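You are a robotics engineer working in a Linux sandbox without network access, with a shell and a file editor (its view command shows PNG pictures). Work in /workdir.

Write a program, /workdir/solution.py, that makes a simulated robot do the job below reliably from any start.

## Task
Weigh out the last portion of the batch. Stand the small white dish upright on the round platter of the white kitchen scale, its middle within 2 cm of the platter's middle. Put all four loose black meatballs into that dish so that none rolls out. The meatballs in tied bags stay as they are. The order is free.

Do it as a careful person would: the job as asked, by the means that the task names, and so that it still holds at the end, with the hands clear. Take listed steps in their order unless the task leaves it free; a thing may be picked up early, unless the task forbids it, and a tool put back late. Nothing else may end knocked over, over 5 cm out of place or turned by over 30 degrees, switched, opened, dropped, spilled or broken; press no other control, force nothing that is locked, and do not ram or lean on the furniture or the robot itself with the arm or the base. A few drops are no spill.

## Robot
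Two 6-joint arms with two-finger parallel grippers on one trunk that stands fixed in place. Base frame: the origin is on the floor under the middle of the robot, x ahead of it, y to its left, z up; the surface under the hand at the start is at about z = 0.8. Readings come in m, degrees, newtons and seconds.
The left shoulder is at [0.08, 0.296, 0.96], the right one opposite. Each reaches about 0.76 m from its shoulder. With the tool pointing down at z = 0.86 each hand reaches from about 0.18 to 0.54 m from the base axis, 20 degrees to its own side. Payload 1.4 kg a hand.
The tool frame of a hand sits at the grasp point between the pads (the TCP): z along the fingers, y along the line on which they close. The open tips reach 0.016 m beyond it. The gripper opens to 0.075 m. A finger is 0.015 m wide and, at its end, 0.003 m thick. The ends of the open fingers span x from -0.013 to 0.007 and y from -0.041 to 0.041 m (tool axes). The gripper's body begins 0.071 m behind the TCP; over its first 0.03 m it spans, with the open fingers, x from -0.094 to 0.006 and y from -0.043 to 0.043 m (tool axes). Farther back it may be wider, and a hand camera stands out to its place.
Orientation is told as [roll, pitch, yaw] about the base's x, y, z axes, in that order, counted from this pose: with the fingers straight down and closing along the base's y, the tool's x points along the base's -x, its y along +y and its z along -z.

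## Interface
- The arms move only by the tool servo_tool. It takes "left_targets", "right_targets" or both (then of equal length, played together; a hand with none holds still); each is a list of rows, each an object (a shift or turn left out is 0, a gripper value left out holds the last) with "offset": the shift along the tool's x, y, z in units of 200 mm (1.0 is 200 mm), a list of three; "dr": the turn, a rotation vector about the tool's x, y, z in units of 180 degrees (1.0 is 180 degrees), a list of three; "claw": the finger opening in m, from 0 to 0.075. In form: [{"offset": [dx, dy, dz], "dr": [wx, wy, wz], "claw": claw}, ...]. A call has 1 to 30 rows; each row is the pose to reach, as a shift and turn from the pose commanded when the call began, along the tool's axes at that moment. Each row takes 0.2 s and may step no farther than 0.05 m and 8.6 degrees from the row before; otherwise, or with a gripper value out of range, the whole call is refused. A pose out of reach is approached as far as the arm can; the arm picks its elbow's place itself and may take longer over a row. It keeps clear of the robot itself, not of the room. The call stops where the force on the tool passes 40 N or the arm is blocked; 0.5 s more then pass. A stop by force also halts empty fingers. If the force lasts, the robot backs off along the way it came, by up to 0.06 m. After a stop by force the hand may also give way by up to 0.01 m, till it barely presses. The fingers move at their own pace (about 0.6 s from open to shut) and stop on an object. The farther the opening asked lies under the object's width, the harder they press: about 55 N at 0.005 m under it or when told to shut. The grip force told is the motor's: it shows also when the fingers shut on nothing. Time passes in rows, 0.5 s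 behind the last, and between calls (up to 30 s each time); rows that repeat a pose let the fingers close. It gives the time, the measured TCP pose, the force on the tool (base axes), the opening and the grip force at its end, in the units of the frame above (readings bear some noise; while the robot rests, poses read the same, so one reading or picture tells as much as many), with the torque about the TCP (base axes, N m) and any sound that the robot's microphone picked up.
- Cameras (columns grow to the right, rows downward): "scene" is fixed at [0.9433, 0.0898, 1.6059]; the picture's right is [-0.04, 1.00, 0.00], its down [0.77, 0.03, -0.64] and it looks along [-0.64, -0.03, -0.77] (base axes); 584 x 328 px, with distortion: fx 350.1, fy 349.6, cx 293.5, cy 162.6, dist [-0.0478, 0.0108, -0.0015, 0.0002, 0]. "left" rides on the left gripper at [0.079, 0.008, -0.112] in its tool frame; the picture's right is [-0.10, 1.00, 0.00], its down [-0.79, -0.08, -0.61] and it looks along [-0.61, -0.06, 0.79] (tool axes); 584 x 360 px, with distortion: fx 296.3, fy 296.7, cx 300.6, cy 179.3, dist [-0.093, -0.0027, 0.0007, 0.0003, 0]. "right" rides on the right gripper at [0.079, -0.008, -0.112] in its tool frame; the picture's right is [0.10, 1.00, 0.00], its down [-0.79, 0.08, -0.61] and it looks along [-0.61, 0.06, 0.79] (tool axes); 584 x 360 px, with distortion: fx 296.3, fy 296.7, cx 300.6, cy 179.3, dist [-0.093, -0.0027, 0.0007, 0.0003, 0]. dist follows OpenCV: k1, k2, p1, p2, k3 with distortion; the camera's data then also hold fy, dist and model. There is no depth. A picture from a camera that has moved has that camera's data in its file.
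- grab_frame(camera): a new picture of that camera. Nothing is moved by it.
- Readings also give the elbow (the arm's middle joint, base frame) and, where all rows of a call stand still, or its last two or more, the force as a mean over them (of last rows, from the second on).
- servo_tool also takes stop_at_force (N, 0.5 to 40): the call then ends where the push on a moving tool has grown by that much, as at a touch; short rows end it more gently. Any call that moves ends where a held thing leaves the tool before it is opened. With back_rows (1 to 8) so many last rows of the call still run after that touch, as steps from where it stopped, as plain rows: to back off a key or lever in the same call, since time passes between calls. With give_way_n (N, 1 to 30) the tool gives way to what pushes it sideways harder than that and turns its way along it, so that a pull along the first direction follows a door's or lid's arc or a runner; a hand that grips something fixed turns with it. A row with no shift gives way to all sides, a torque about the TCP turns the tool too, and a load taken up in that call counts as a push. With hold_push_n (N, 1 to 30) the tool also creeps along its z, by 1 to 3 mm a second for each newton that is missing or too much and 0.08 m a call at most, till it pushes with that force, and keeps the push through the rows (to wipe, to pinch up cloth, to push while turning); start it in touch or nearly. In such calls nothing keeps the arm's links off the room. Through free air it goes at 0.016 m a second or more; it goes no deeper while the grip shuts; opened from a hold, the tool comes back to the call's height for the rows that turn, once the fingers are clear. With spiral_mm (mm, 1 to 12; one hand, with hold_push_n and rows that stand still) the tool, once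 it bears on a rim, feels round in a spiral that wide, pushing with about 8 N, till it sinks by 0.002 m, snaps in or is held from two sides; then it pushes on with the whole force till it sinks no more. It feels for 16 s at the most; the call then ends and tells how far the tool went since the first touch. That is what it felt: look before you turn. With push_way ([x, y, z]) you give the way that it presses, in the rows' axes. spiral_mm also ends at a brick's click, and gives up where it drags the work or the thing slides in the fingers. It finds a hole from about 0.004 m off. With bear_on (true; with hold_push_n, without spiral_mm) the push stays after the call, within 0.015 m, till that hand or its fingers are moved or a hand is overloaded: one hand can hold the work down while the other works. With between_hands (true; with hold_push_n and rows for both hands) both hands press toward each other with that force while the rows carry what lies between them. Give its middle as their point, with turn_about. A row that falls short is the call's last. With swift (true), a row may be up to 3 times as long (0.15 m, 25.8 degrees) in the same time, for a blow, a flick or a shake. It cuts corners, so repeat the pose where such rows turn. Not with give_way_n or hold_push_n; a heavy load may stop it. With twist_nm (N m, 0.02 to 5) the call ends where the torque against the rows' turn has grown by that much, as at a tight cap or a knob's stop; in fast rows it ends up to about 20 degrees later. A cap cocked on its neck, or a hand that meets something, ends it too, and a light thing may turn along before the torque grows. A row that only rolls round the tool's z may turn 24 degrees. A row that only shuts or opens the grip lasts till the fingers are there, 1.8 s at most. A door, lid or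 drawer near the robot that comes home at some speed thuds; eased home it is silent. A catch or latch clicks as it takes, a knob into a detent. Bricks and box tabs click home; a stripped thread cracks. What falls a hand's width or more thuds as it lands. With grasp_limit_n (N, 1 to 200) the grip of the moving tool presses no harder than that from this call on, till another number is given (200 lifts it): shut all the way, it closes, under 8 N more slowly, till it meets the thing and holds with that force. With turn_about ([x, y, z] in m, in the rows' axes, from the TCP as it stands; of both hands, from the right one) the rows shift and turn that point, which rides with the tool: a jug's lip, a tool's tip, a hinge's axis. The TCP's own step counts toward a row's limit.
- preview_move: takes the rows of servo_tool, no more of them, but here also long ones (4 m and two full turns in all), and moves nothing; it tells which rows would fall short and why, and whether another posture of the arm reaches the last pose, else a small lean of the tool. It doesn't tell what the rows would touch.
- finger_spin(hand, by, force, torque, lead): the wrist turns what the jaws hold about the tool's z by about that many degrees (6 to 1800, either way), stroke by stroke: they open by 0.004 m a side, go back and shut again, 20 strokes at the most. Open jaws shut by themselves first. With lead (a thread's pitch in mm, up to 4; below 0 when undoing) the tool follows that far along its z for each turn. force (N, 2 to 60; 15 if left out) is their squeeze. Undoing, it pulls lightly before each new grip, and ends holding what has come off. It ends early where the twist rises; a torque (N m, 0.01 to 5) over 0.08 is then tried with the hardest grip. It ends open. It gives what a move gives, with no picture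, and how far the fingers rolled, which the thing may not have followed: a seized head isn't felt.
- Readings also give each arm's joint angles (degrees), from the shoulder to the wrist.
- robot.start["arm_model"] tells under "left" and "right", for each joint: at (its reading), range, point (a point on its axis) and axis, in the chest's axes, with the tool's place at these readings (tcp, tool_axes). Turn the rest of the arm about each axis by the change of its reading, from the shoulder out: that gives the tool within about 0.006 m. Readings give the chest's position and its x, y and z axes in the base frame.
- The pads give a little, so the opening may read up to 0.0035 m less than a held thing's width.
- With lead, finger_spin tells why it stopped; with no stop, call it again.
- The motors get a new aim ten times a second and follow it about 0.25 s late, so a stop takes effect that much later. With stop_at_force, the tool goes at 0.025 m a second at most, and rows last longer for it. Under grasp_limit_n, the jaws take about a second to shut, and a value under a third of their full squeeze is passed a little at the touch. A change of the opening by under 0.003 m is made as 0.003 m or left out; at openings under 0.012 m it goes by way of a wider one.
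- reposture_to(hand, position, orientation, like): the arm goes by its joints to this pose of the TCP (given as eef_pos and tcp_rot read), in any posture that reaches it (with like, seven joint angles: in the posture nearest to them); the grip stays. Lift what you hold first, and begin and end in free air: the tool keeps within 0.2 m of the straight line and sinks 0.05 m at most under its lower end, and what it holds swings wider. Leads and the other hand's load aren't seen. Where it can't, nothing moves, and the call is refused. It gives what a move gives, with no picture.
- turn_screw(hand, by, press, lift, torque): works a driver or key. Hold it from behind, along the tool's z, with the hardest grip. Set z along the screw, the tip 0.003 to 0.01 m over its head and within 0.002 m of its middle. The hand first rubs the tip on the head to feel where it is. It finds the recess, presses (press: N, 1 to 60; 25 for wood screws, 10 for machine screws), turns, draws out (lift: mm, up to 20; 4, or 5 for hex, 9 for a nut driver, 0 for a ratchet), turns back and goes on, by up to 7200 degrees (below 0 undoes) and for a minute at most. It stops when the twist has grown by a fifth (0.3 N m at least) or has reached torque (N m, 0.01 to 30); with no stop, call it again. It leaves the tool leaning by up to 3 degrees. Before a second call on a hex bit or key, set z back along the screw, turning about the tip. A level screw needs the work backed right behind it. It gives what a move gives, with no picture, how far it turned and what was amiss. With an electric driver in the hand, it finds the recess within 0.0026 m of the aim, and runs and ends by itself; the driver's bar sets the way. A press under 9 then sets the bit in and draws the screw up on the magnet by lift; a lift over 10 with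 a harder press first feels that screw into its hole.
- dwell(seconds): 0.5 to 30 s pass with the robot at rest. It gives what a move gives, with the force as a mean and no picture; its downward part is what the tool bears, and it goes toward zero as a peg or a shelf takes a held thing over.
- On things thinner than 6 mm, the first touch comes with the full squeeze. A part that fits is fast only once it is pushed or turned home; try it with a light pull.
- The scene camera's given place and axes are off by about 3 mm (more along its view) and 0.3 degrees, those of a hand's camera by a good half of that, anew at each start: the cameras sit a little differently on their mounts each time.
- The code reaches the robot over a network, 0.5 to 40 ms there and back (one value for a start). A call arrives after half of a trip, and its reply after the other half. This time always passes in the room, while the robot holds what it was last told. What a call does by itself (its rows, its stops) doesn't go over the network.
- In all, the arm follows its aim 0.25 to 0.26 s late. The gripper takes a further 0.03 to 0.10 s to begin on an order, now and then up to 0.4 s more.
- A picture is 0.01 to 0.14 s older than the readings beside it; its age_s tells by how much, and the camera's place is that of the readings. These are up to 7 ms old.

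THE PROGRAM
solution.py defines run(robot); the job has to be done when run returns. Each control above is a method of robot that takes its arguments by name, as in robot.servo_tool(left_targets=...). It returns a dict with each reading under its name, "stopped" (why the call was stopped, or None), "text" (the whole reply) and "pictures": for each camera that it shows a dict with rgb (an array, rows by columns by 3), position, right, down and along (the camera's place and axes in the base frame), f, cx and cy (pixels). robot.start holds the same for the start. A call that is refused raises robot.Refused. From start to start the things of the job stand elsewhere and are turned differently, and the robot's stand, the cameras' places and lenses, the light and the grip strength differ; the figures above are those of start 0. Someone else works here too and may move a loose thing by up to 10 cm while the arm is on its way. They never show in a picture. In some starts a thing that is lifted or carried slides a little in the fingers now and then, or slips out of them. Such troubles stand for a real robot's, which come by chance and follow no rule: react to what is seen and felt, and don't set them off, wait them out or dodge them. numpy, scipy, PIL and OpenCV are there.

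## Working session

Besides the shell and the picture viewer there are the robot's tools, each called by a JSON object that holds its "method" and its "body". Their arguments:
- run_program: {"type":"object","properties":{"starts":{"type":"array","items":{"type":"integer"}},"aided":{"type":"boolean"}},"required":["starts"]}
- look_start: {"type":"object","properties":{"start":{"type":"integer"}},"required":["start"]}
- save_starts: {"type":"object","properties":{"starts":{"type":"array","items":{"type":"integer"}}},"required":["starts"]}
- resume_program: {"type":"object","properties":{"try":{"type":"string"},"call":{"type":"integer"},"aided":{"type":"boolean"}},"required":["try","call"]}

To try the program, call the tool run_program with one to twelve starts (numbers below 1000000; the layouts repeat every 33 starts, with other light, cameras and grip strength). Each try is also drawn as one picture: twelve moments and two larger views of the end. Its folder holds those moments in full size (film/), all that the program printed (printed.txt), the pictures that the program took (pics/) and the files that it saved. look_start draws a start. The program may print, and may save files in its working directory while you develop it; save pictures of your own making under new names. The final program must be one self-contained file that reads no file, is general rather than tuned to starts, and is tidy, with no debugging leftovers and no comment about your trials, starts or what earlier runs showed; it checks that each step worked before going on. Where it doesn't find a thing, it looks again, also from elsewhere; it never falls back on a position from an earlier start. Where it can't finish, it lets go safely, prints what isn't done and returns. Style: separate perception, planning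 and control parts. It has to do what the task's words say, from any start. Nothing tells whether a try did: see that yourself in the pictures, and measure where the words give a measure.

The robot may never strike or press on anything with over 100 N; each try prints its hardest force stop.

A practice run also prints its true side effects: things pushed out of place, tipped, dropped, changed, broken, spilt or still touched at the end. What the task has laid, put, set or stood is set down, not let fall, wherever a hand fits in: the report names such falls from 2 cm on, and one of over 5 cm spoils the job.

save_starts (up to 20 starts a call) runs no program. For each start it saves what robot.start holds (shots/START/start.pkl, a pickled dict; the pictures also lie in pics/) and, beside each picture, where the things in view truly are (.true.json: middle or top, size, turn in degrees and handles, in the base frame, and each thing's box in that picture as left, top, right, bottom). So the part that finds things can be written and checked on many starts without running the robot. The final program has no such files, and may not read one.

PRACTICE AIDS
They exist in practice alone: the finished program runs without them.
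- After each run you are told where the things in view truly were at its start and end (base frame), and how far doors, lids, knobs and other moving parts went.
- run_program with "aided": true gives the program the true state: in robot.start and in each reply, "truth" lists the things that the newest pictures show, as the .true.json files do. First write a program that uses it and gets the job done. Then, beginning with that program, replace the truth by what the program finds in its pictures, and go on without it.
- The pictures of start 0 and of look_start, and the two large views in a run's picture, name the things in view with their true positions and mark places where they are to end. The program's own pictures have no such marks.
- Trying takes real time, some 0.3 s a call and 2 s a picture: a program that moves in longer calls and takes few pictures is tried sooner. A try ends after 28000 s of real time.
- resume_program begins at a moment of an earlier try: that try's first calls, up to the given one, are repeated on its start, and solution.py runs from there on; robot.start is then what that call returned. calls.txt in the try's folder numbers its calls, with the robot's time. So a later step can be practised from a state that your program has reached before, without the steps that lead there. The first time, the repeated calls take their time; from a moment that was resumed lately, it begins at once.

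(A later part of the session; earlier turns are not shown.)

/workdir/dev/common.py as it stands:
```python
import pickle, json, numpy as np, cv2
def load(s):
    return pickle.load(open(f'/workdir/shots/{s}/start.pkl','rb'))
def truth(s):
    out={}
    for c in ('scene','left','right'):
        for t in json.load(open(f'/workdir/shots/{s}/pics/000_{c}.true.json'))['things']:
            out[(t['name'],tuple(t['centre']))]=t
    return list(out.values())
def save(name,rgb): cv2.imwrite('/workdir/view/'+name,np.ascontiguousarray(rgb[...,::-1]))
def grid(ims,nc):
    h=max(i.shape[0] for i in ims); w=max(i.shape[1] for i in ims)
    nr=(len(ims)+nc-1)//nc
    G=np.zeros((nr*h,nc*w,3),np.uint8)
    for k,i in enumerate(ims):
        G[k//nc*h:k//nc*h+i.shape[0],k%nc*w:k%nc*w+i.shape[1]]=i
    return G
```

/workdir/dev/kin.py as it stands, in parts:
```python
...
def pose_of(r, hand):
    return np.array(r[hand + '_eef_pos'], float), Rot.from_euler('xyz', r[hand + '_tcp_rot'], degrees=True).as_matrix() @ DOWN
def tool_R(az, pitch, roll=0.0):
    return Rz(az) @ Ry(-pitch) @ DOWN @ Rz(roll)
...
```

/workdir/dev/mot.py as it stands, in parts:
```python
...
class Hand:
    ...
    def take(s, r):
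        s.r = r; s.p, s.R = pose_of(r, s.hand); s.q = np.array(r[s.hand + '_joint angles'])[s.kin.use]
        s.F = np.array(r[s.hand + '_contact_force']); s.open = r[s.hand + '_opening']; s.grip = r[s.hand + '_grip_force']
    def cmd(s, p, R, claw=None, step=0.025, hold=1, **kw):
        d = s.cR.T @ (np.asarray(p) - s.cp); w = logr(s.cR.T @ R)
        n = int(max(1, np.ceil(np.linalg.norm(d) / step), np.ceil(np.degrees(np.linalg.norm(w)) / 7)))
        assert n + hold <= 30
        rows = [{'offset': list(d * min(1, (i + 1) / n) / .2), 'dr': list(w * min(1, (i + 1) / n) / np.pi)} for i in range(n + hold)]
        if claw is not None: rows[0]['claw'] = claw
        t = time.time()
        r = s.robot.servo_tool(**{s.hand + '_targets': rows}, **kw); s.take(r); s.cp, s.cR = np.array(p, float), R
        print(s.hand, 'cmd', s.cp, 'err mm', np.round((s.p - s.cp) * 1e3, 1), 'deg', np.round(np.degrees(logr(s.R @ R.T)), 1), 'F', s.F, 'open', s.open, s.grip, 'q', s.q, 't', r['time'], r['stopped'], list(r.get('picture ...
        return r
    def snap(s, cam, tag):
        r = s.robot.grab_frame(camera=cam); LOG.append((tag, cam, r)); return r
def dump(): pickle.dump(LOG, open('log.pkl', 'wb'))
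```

View /workdir/view/a.png

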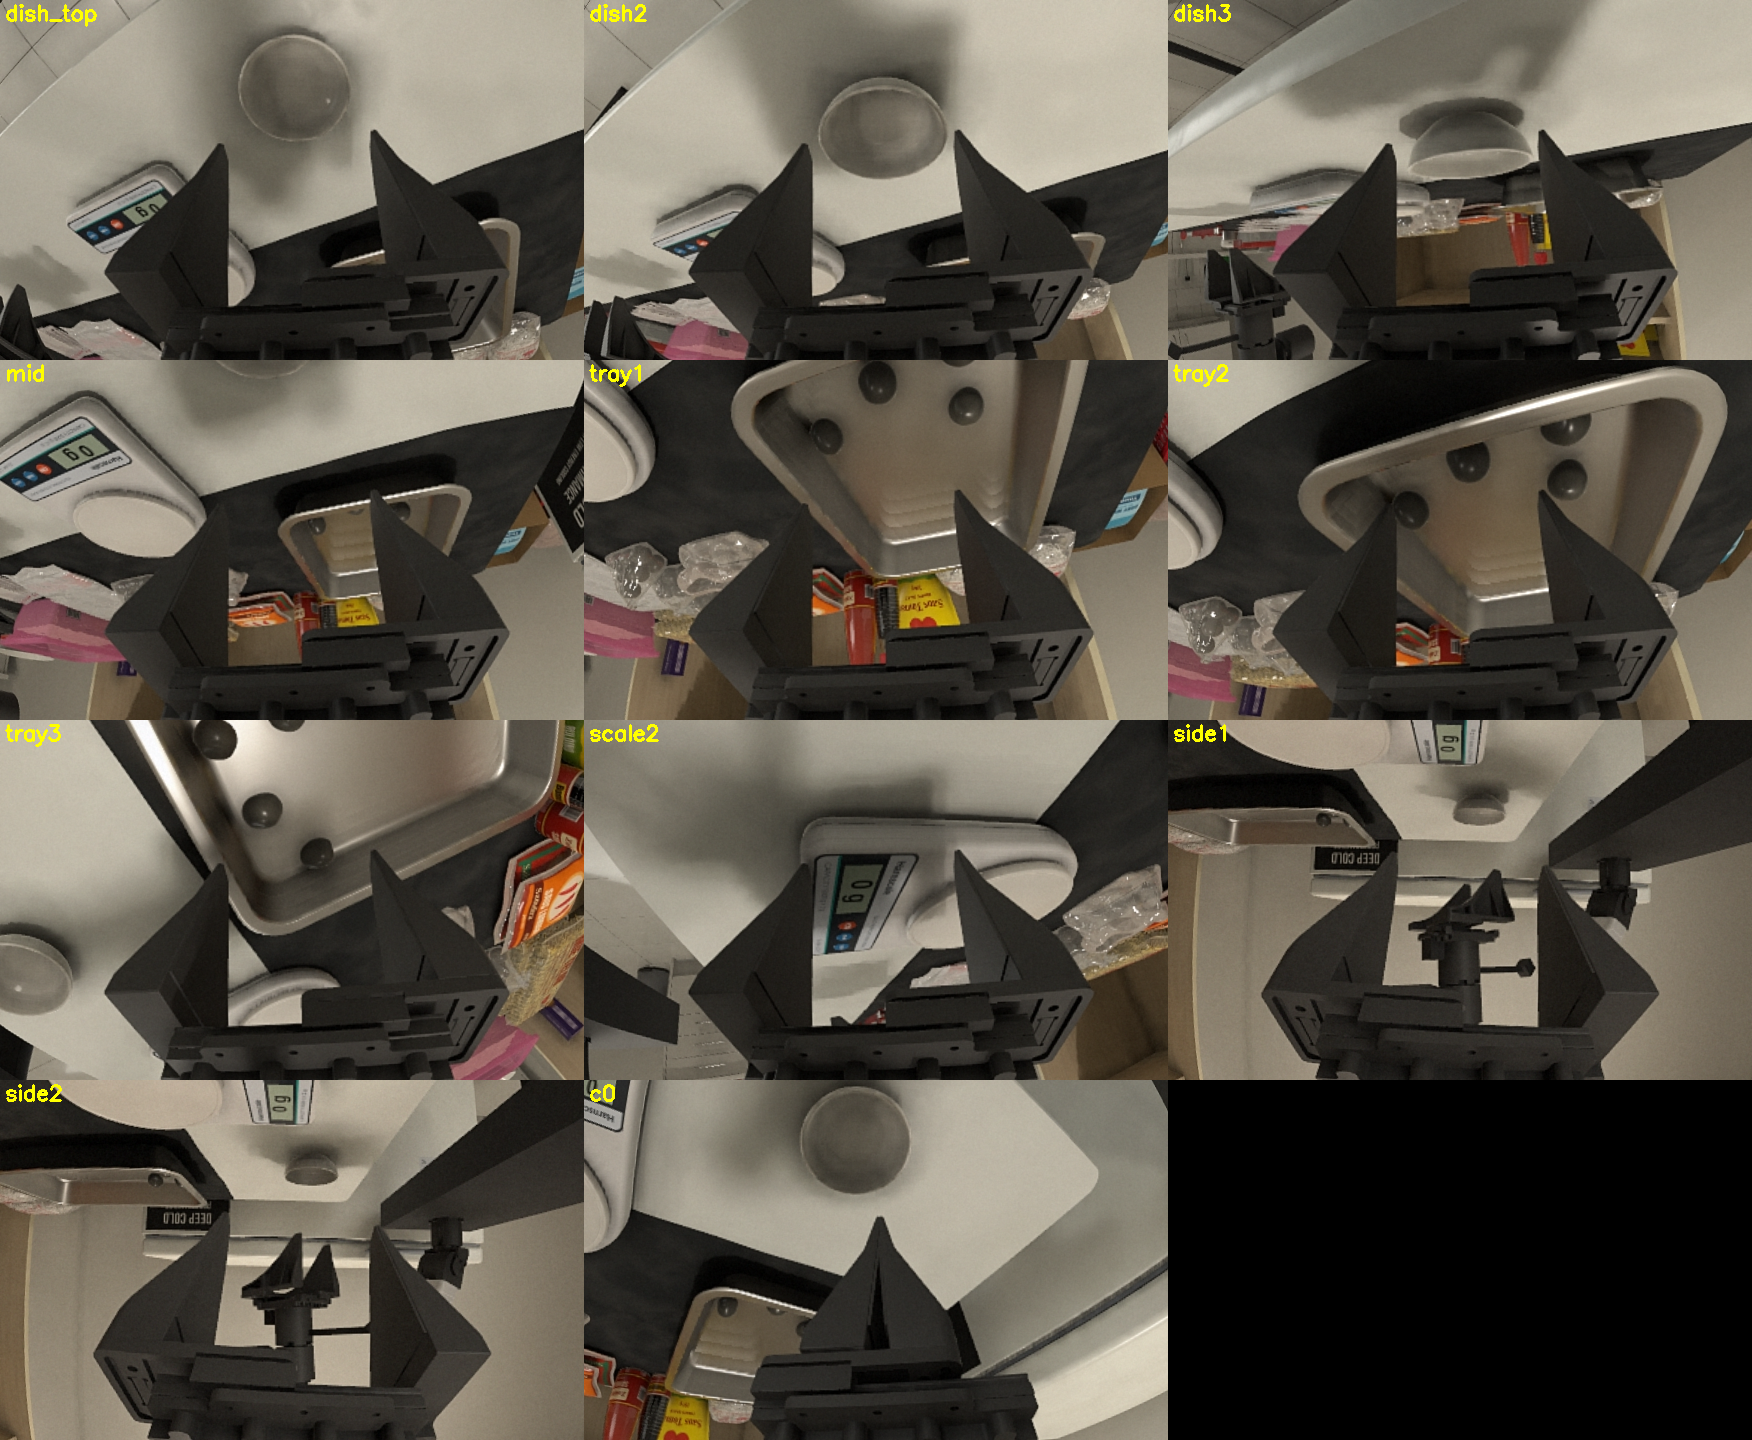

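```bash
cd /workdir/dev; cat >> common.py <<'E'
def zoom(im,box,k,gain=1.0):
    c=im[box[1]:box[3],box[0]:box[2]].astype(np.float32)
    return np.clip(cv2.resize(c,None,fx=k,fy=k,interpolation=cv2.INTER_CUBIC)*gain,0,255).astype(np.uint8)
E
python3 -c "
from common import *
L={(t,c):r['pictures'][c] for t,c,r in pickle.load(open('../runs/003_start0/log.pkl','rb'))}
ims=[zoom(L['dish3','left']['rgb'],(220,80,390,200),5,1.4),zoom(L['dish2','left']['rgb'],(215,65,385,185),5,1.4),zoom(L['side1','right']['rgb'],(220,140,390,300),4,1.8),zoom(L['side2','right']['rgb'],(220,140,390,300),4,1.8)]
save('a.png',grid(ims,2))
"
```

```text
(no output)
```

View /workdir/view/a.png

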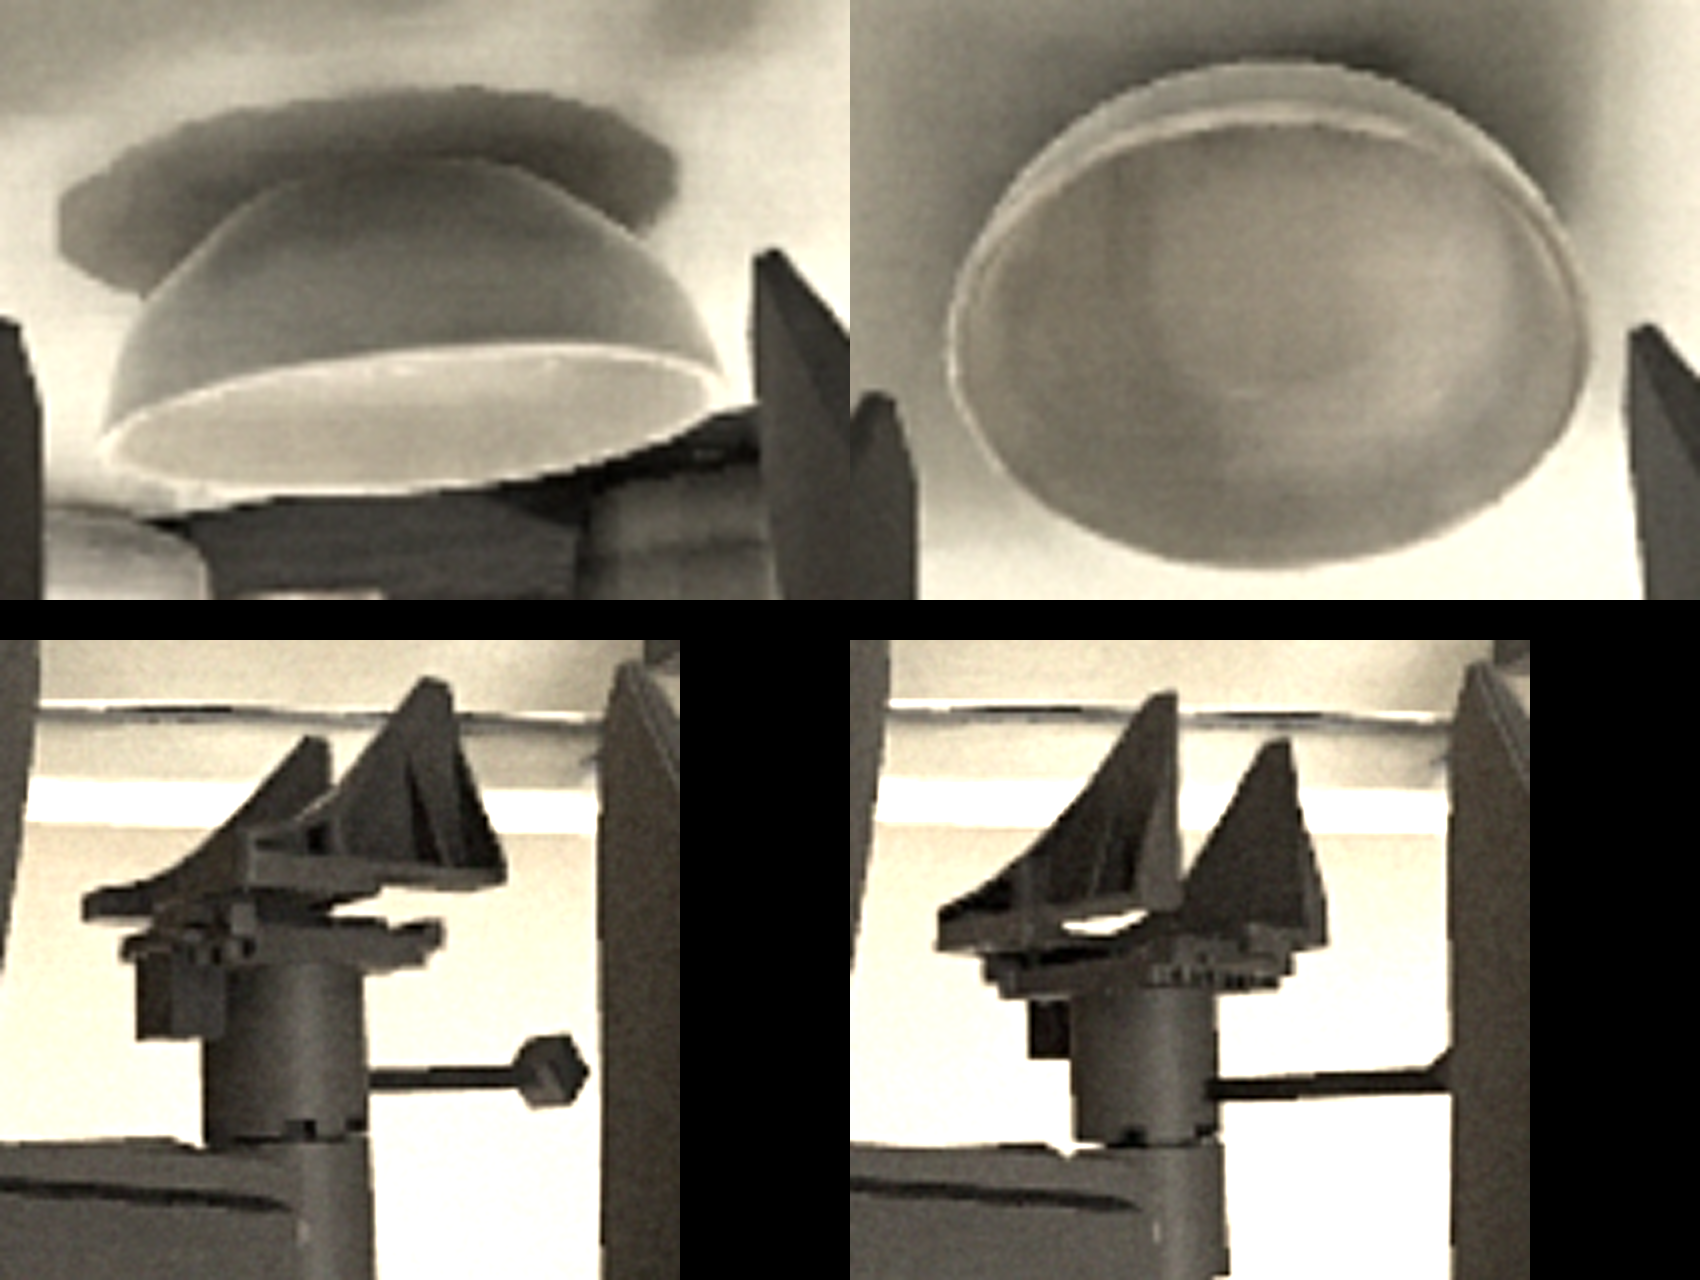

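```bash
cd /workdir/dev; cat > cam.py <<'E'
import numpy as np, cv2
class View:
    def __init__(s, pic):
        s.rgb = pic['rgb']; s.h, s.w = s.rgb.shape[:2]
        s.pos = np.array(pic['position'], float)
        u, _, vt = np.linalg.svd(np.array([pic['right'], pic['down'], pic['along']], float).T); s.R = u @ vt
        s.f = np.array([pic['f'], pic.get('fy', pic['f'])]); s.c = np.array([pic['cx'], pic['cy']]); s.dist = np.array(pic.get('dist', np.zeros(5)), float)
        s.K = np.array([[s.f[0], 0, s.c[0]], [0, s.f[1], s.c[1]], [0, 0, 1]])
    def project(s, P):
        X = (np.asarray(P, float) - s.pos) @ s.R
        z = np.maximum(X[..., 2], 1e-4); x, y = X[..., 0] / z, X[..., 1] / z
        r2 = np.minimum(x * x + y * y, 2.5); k1, k2, p1, p2, k3 = s.dist
        k = 1 + r2 * (k1 + r2 * (k2 + r2 * k3))
        return np.stack([x * k + 2 * p1 * x * y + p2 * (r2 + 2 * x * x), y * k + p1 * (r2 + 2 * y * y) + 2 * p2 * x * y], -1) * s.f + s.c
    def rays(s, uv):
        n = cv2.undistortPointsIter(np.asarray(uv, float).reshape(-1, 1, 2), s.K, s.dist, None, None, (3, 20, 1e-6)).reshape(-1, 2)
        d = np.c_[n, np.ones(len(n))] @ s.R.T
        return d / np.linalg.norm(d, axis=1)[:, None]
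    def on_plane(s, uv, z):
        d = s.rays(uv); return s.pos + d * ((z - s.pos[2]) / d[:, 2])[:, None]
    def ortho(s, x0, x1, y0, y1, z, res):
        X, Y = np.meshgrid(np.arange(x0, x1, res), np.arange(y0, y1, res), indexing='ij')
        uv = s.project(np.stack([X, Y, np.full_like(X, z)], -1)).astype(np.float32)
        return cv2.remap(s.rgb, uv[..., 0], uv[..., 1], cv2.INTER_CUBIC)
def circle(c, r, n=60):
    a = np.linspace(0, 2 * np.pi, n, endpoint=False); return np.asarray(c) + r * np.c_[np.cos(a), np.sin(a), 0 * a]
def rrect(c, yaw, a, b, r, step=0.004):
    pts = []
    for k, (sx, sy) in enumerate([(1, 1), (-1, 1), (-1, -1), (1, -1)]):
        t = np.linspace(k * np.pi / 2, (k + 1) * np.pi / 2, 20); pts.append(np.c_[sx * (a - r) + r * np.cos(t), sy * (b - r) + r * np.sin(t)])
    p = np.vstack(pts + [pts[0][:1]]); d = np.r_[0, np.cumsum(np.linalg.norm(np.diff(p, axis=0), axis=1))]
    t = np.linspace(0, d[-1], int(1.05 / step), endpoint=False); p = np.c_[np.interp(t, d, p[:, 0]), np.interp(t, d, p[:, 1])]
    cs, sn = np.cos(yaw), np.sin(yaw)
    return np.asarray(c) + np.c_[p[:, 0] * cs - p[:, 1] * sn, p[:, 0] * sn + p[:, 1] * cs, 0 * t]
def draw(im, uv, k=1, col=(255, 0, 0), off=(0, 0)):
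    for p in np.atleast_2d(uv):
        q = ((p - off + .5) * k - .5)
        if abs(q).max() < 1e4: cv2.circle(im, (int(q[0] * 16), int(q[1] * 16)), 16, col, -1, cv2.LINE_AA, 4)
E
python3 -c "
from common import *; from cam import *
L=pickle.load(open('../runs/003_start0/log.pkl','rb'))
ims=[]
for tag,cam,r in L:
    if tag not in('dish_top','dish3','mid','tray1','tray2','tray3') or cam=='scene': continue
    v=View(r['pictures'][cam]); im=zoom(v.rgb,(0,0,584,360),1.5,1.2)
    draw(im,v.project(circle((.359,.149,.83),.042)),1.5);draw(im,v.project(circle((.515,-.08,.838),.0695)),1.5);draw(im,v.project(rrect((.709,.18,.849),np.radians(-3),.1625,.11,.035)),1.5)
    draw(im,v.project([(0.596,0.17,.814),(0.625,.115,.814),(0.589,.229,.814),(.638,.226,.815)]),1.5,(0,255,0))
    ims.append(im)
save('a.png',grid(ims,2))
ims=[]
for s in (2,7,11,22):
    v=View(load(s)['pictures']['scene']); dy=0.05 if s==11 else 0
    im=v.ortho(.46,.86,.04+dy,.32+dy,.849,.0007)
    P=rrect((.659,.18,.849),np.radians(-3),.1625,.11,.035)
    draw(im,np.c_[(P[:,1]-.04)/.0007,(P[:,0]-.46)/.0007]); ims.append(im)
save('b.png',grid(ims,4))
"
```

```text
(no output)
```

View /workdir/view/a.png

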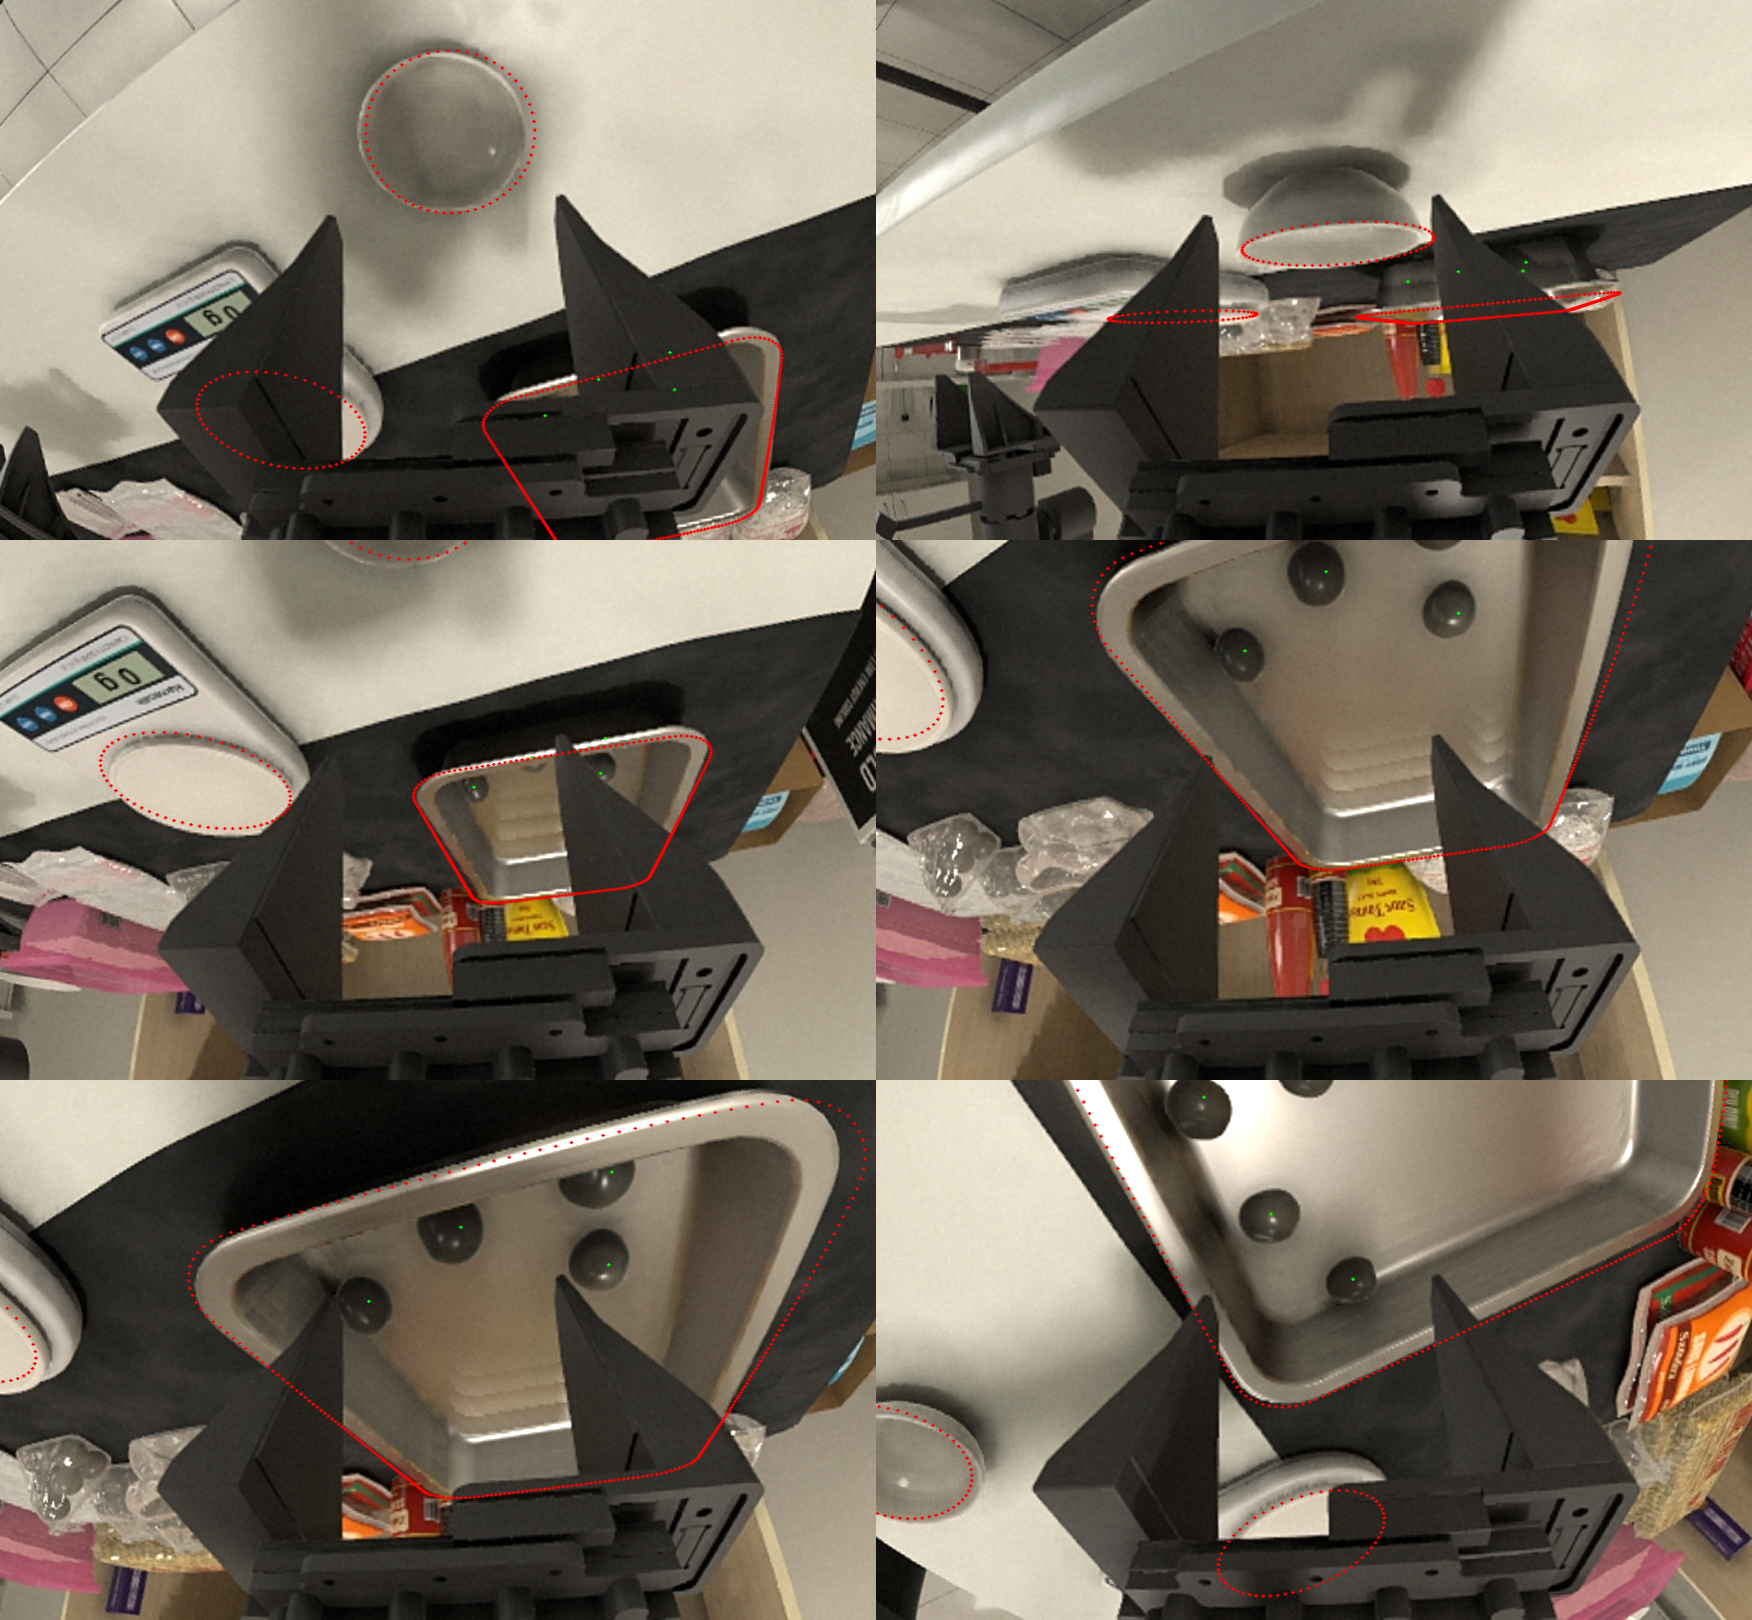

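View /workdir/view/b.png

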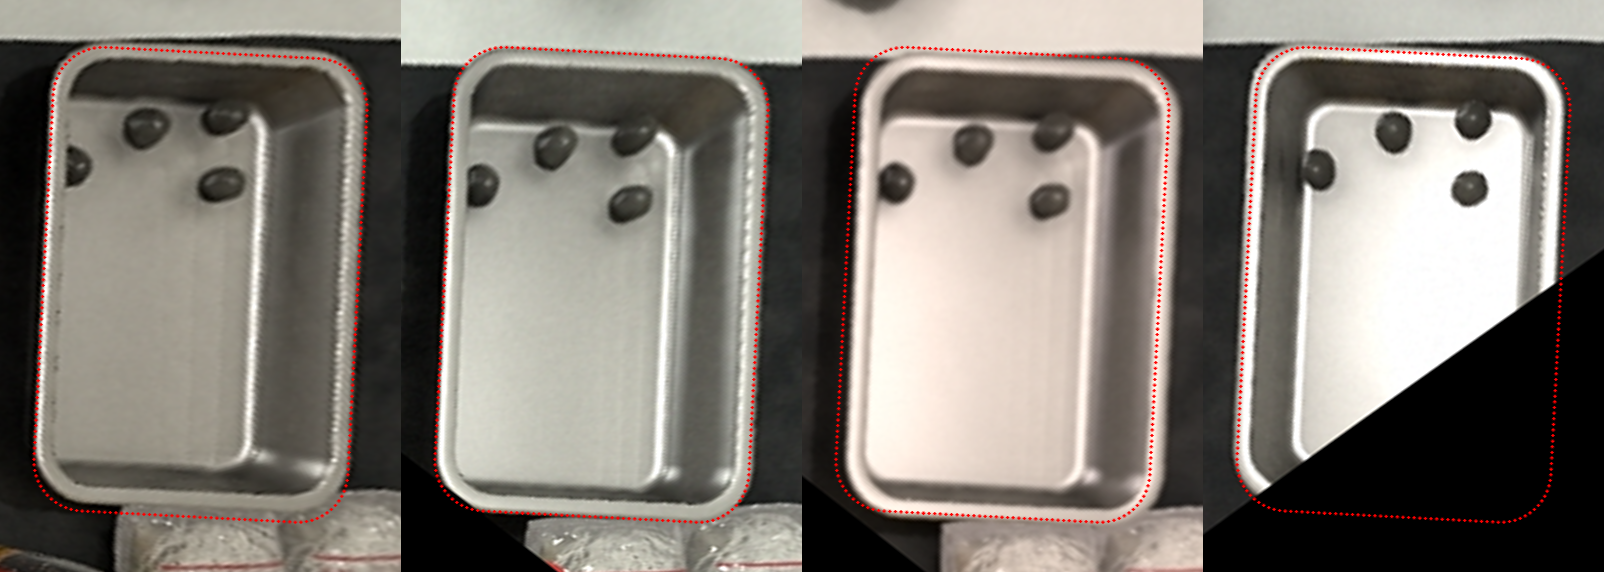

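```bash
cd /workdir/dev; cat >> common.py <<'E'
def things(s):
    T=truth(s); g=lambda n:[np.array(t['centre']) for t in T if t['name']==n]
    pl=g('scale platter')[0]
    return dict(dish=g('dip dish')[0]+[0,0,.015],platter=pl+[0,0,.004],balls=np.array(g('black meatball')),tray=pl+[.194,.26,.015])
E
python3 -c "
from common import *; from cam import *
ims=[]
for s in (1,2,3,4,5,6,7,8,9,10,11,13):
    v=View(load(s)['pictures']['left']); T=things(s); im=v.rgb.copy()
    draw(im,v.project(circle(T['dish'],.042,30)));draw(im,v.project(circle(T['platter'],.0695,30)));draw(im,v.project(rrect(T['tray'],np.radians(-3),.1625,.11,.035,.015)))
    ims.append(im[:300])
save('a.png',grid(ims,3))
"
```

```text
(no output)
```

View /workdir/view/a.png

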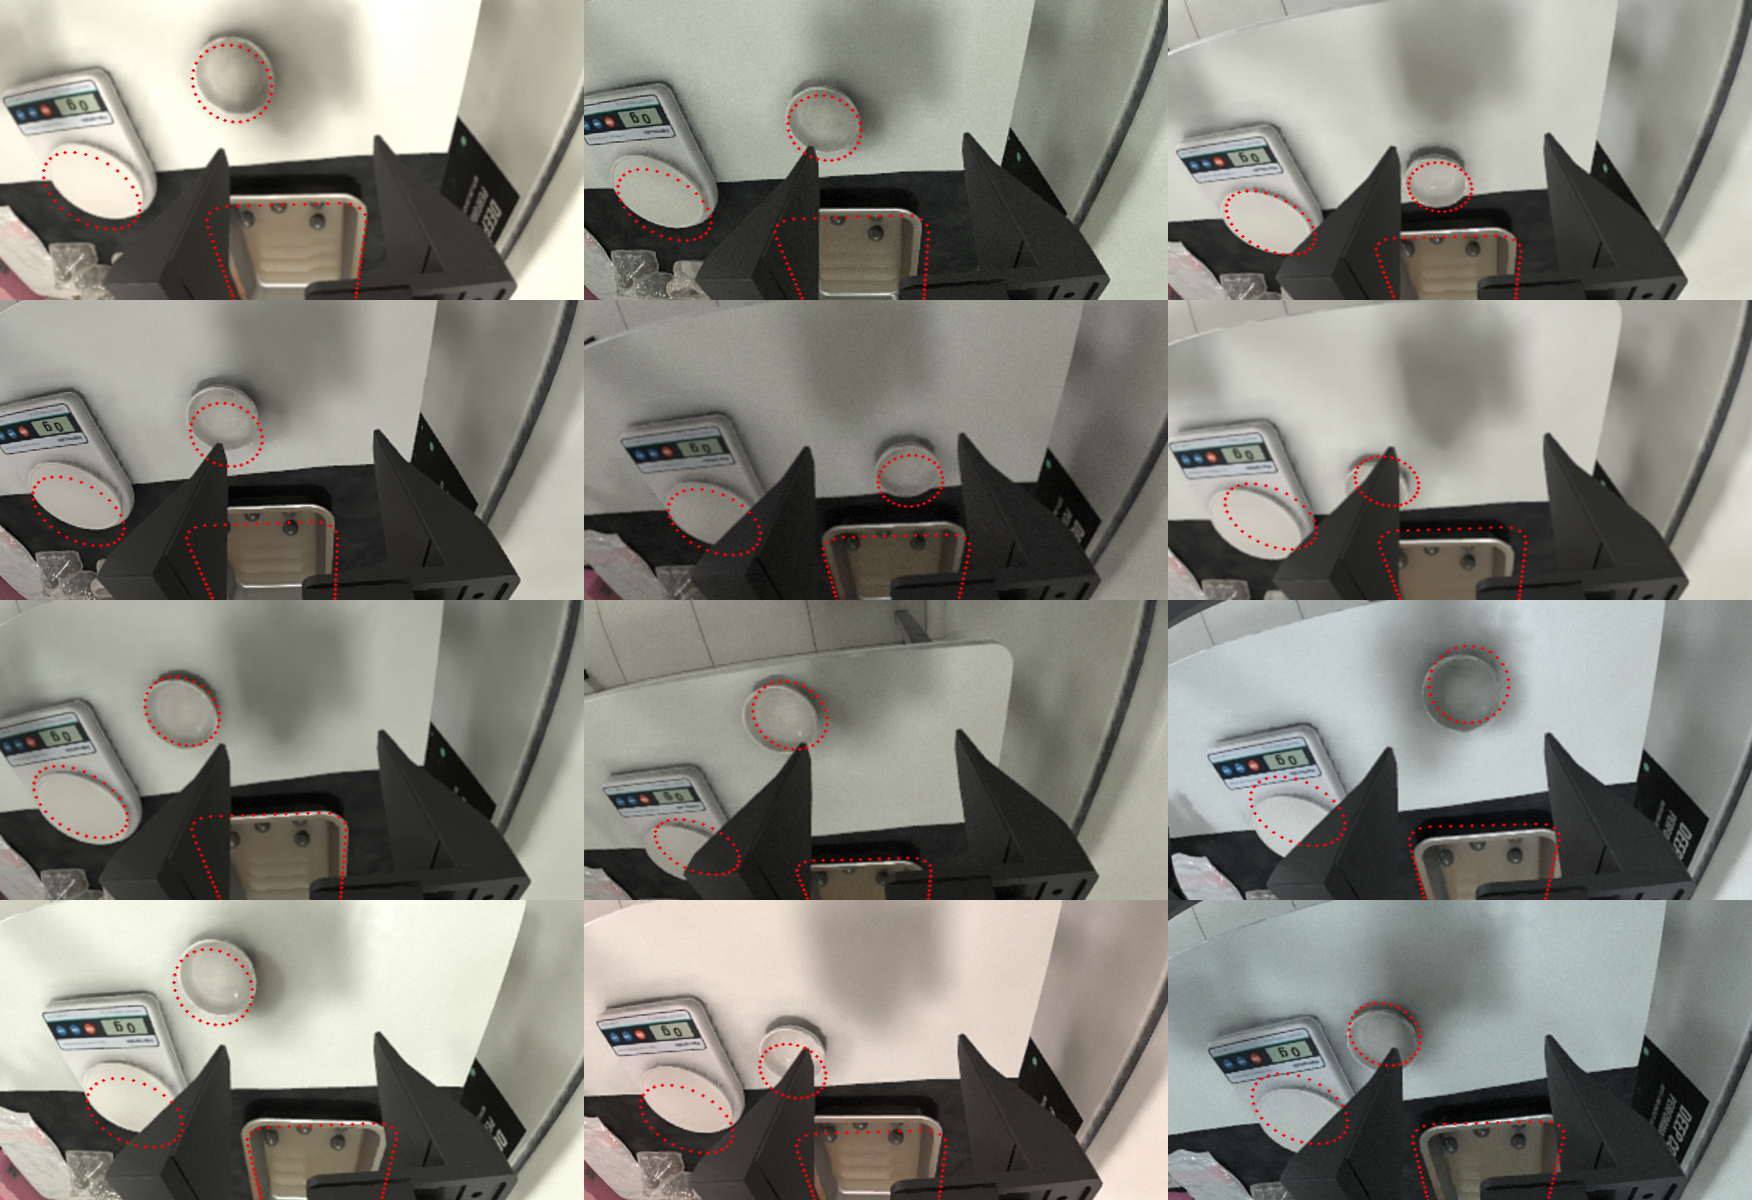

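```bash
cd /workdir/dev; cat >> common.py <<'E'
def ticks(im,box,k,step=20):
    for x in range(-(-box[0]//step)*step,box[2],step):
        X=int((x-box[0]+.5)*k); cv2.line(im,(X,0),(X,im.shape[0]),(0,160,255),1); cv2.putText(im,str(x),(X+2,12),0,.4,(255,255,0),1)
    for y in range(-(-box[1]//step)*step,box[3],step):
        Y=int((y-box[1]+.5)*k); cv2.line(im,(0,Y),(im.shape[1],Y),(0,160,255),1); cv2.putText(im,str(y),(2,Y-2),0,.4,(255,255,0),1)
    return im
E
python3 -c "
from common import *
L={(t,c):r['pictures'][c] for t,c,r in pickle.load(open('../runs/003_start0/log.pkl','rb'))}
b=(90,120,530,340)
ims=[zoom(L[t,'left']['rgb'],b,3,2.6) for t in('dish_top','c0')]
ims=[cv2.addWeighted(i,.7,ticks(i.copy(),b,3),.3,0) for i in ims]
save('a.png',grid(ims,1))
"
```

```text
(no output)
```

View /workdir/view/a.png

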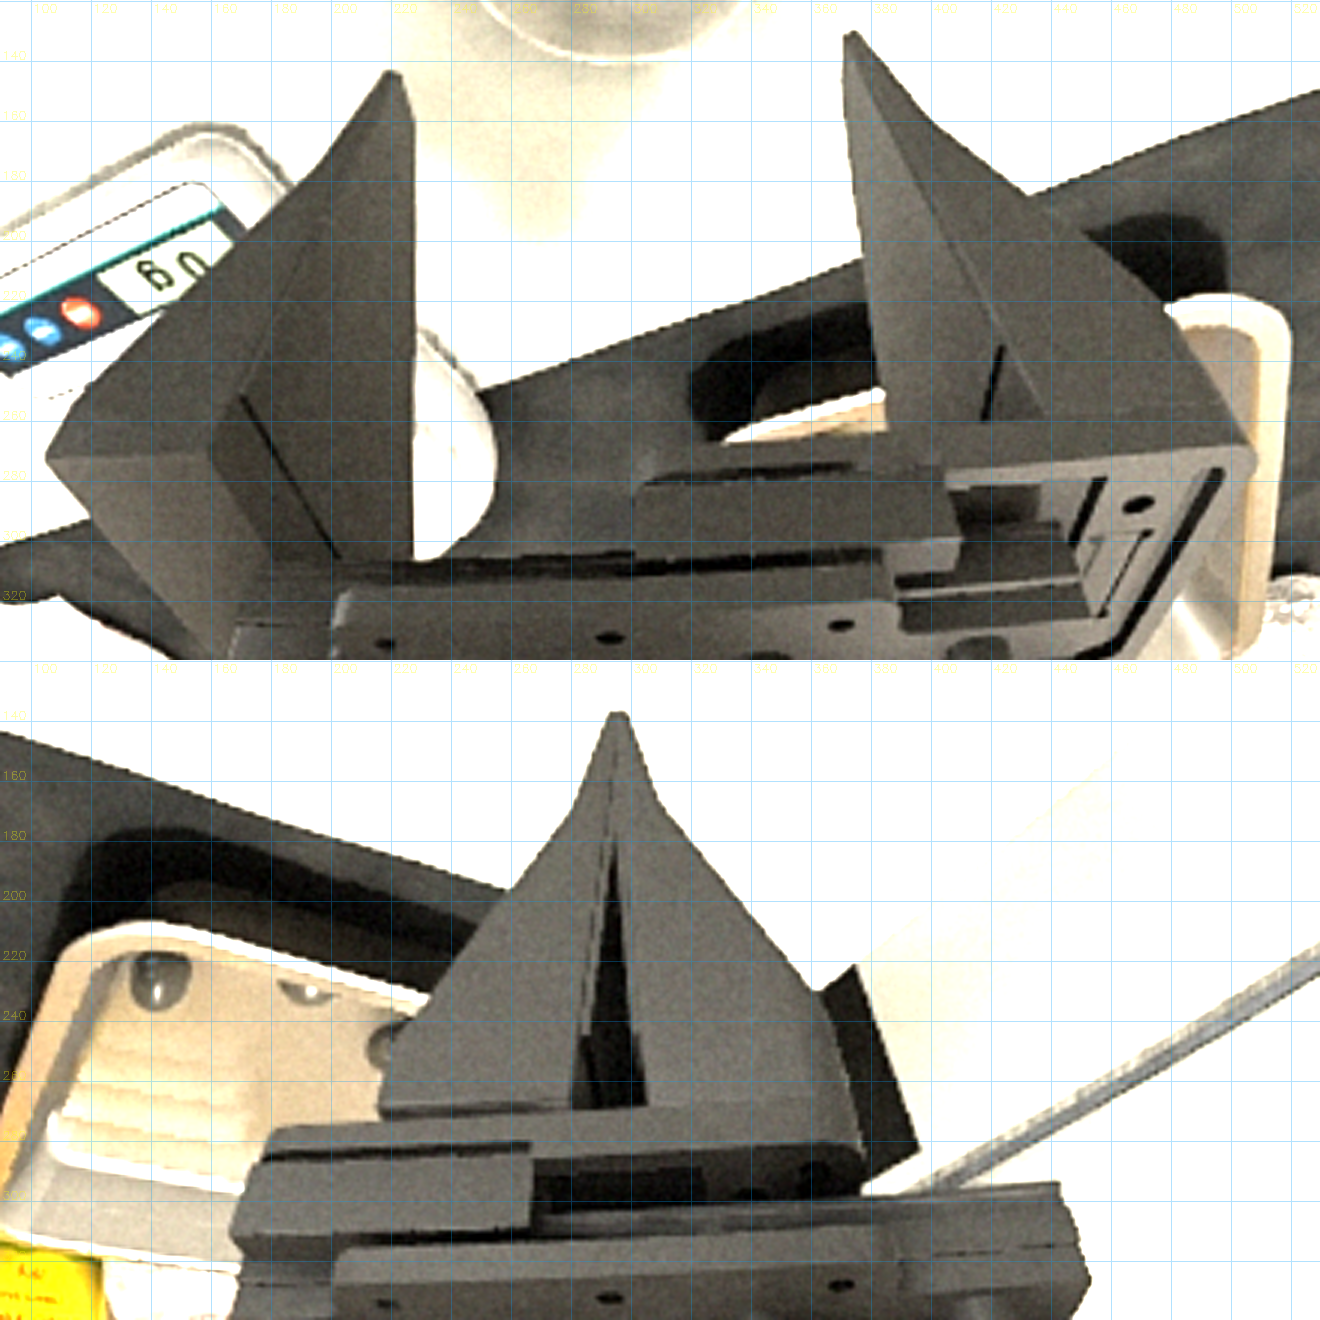

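```bash
cd /workdir/dev; python3 -c "
from common import *; from cam import *; from kin import *
np.set_printoptions(precision=4,suppress=True)
d=load(0); v=View(d['pictures']['left']); p,R=pose_of(d,'left')
v.pos=R.T@(v.pos-p); v.R=R.T@v.R; print(v.pos,v.R.T)
def tri(a,b,dy):
    d=v.rays([a,b]); o=[v.pos,v.pos+[0,dy,0]]
    A=sum(np.eye(3)-np.outer(x,x) for x in d); B=sum((np.eye(3)-np.outer(x,x))@q for x,q in zip(d,o)); P=np.linalg.solve(A,B); return P, v.project(P)-a
for a,b in [((220.5,143.5),(294,137)),((197,176),(281,168)),((113,256),(226,239)),((105,272),(216,268)),((159,270),(280,268))]: print(tri(a,b,-.0375))
for a,b in [((374,130),(297,137)),((400,159),(308,167)),((480,223),(363,230)),((507,267),(376,281)),((423.5,235),(303,244))]: print(tri(a,b,.0375))
print(v.project([[0,0,0],[0,0,.016],[.007,.0375,.016],[.007,-.0375,.016],[-.008,-.0375,.016],[-.013,-.0375,.016]]))
for uv in [(227.5,160),(227.5,240),(227,305)]:
    r=v.rays(uv)[0]; print(v.pos+r*(-.0375-v.pos[1])/r[1])
for uv in [(371,140),(377,206),(385,263)]:
    r=v.rays(uv)[0]; print(v.pos+r*(.0375-v.pos[1])/r[1])
for s in (1,2,3):
  d=load(s); v=View(d['pictures']['left']); p,R=pose_of(d,'left'); print(R.T@(v.pos-p),(R.T@v.R).T.ravel(),v.f,v.c,v.dist)
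"
```

```text
[ 0.0783  0.0075 -0.1127] [[-0.0981  0.9952  0.0008]
 [-0.7875 -0.0772 -0.6115]
 [-0.6085 -0.0606  0.7912]]
(array([ 0.0059, -0.0405,  0.0161]), array([0.0085, 0.0745]))
(array([ 0.0056, -0.0456, -0.0096]), array([-0.0561, -0.5364]))
(array([ 0.0128, -0.0583, -0.0563]), array([-0.4939, -5.7249]))
(array([ 0.0067, -0.0625, -0.06  ]), array([ 0.021 , -0.3238]))
(array([ 0.0071, -0.0431, -0.0606]), array([-0.1102,  1.561 ]))
(array([0.0069, 0.0361, 0.0144]), array([0.0203, 0.3131]))
(array([ 0.0084,  0.0411, -0.0137]), array([0.0305, 0.39  ]))
(array([ 0.0069,  0.0578, -0.0491]), array([-0.1537, -1.2166]))
(array([ 0.0054,  0.0587, -0.0659]), array([0.2369, 1.0117]))
(array([ 0.0062,  0.0386, -0.052 ]), array([0.0185, 0.1378]))
[[301.2296 164.8824]
 [301.2005 146.7771]
 [376.236  128.3425]
 [225.6961 141.3664]
 [232.6254 165.6662]
 [234.7859 173.1782]]
[-0.0009 -0.0375  0.0109]
[-0.0253 -0.0375 -0.0205]
[-0.0416 -0.0375 -0.0445]
[-0.0058  0.0375  0.0267]
[-0.0326  0.0375  0.003 ]
[-0.0478  0.0375 -0.0225]
[ 0.0788  0.0075 -0.113 ] [-0.0977  0.9952  0.0006 -0.7882 -0.077  -0.6106 -0.6077 -0.0601  0.7919] [296.3 296.7] [300.6 179.3] [-0.093  -0.0027  0.0007  0.0003  0.    ]
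[ 0.0793  0.0075 -0.1129] [-0.0982  0.9952 -0.001  -0.7874 -0.0783 -0.6115 -0.6086 -0.0593  0.7913] [296.3 296.7] [300.6 179.3] [-0.093  -0.0027  0.0007  0.0003  0.    ]
[ 0.0794  0.008  -0.1129] [-0.0978  0.9952  0.0009 -0.7878 -0.0769 -0.6111 -0.6081 -0.0605  0.7916] [296.3 296.7] [300.6 179.3] [-0.093  -0.0027  0.0007  0.0003  0.    ]
```

```bash
cd /workdir/dev; python3 - <<'E'
s=open('mot.py').read()
s=s.replace("""        return r
    def snap""","""        extra=[l for l in r['text'].split('\\n') if not l.startswith(('time','left_','right_','chest','left joints allow','right joints allow'))]
        if extra: print('   TEXT',extra)
        return r
    def snap""").replace("LOG.append((tag, cam, r))","LOG.append((tag, cam, r, s.r))").replace(", list(r.get('pictures', {})), round(time.time() - t, 1))",")")
open('mot.py','w').write(s)
E
cat > e2.py <<'E'
def run(robot):
    L = Hand(robot, 'left')
    try:
        P=np.array([.60,.17,.89]); R=tool_R(-13,30)
        L.cmd(P+[0,0,.03],R)
        L.cmd(P,R)
        r=robot.dwell(seconds=2); L.take(r); print('dwell',(L.p-P)*1e3)
        for ax in (2,0,1):
            for k in (1,1,1,1,-1,-1,-1,-1,-1,-1,1,1):
                d=np.zeros(3); d[ax]=.003*k; p0=L.p.copy()
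                L.cmd(L.cp+d,R); print('      moved',np.round((L.p-p0)*1e3,1),'asked',d*1e3)
        print(robot.preview_move(left_targets=[{'offset':[-.5,0,.3]}])['text'])
        L.cmd(P+[.09,0,.03],R)
        L.cmd(P,R)
    finally: dump()
E
cat kin.py mot.py e2.py > ../solution.py
```

```text
(no output)
```

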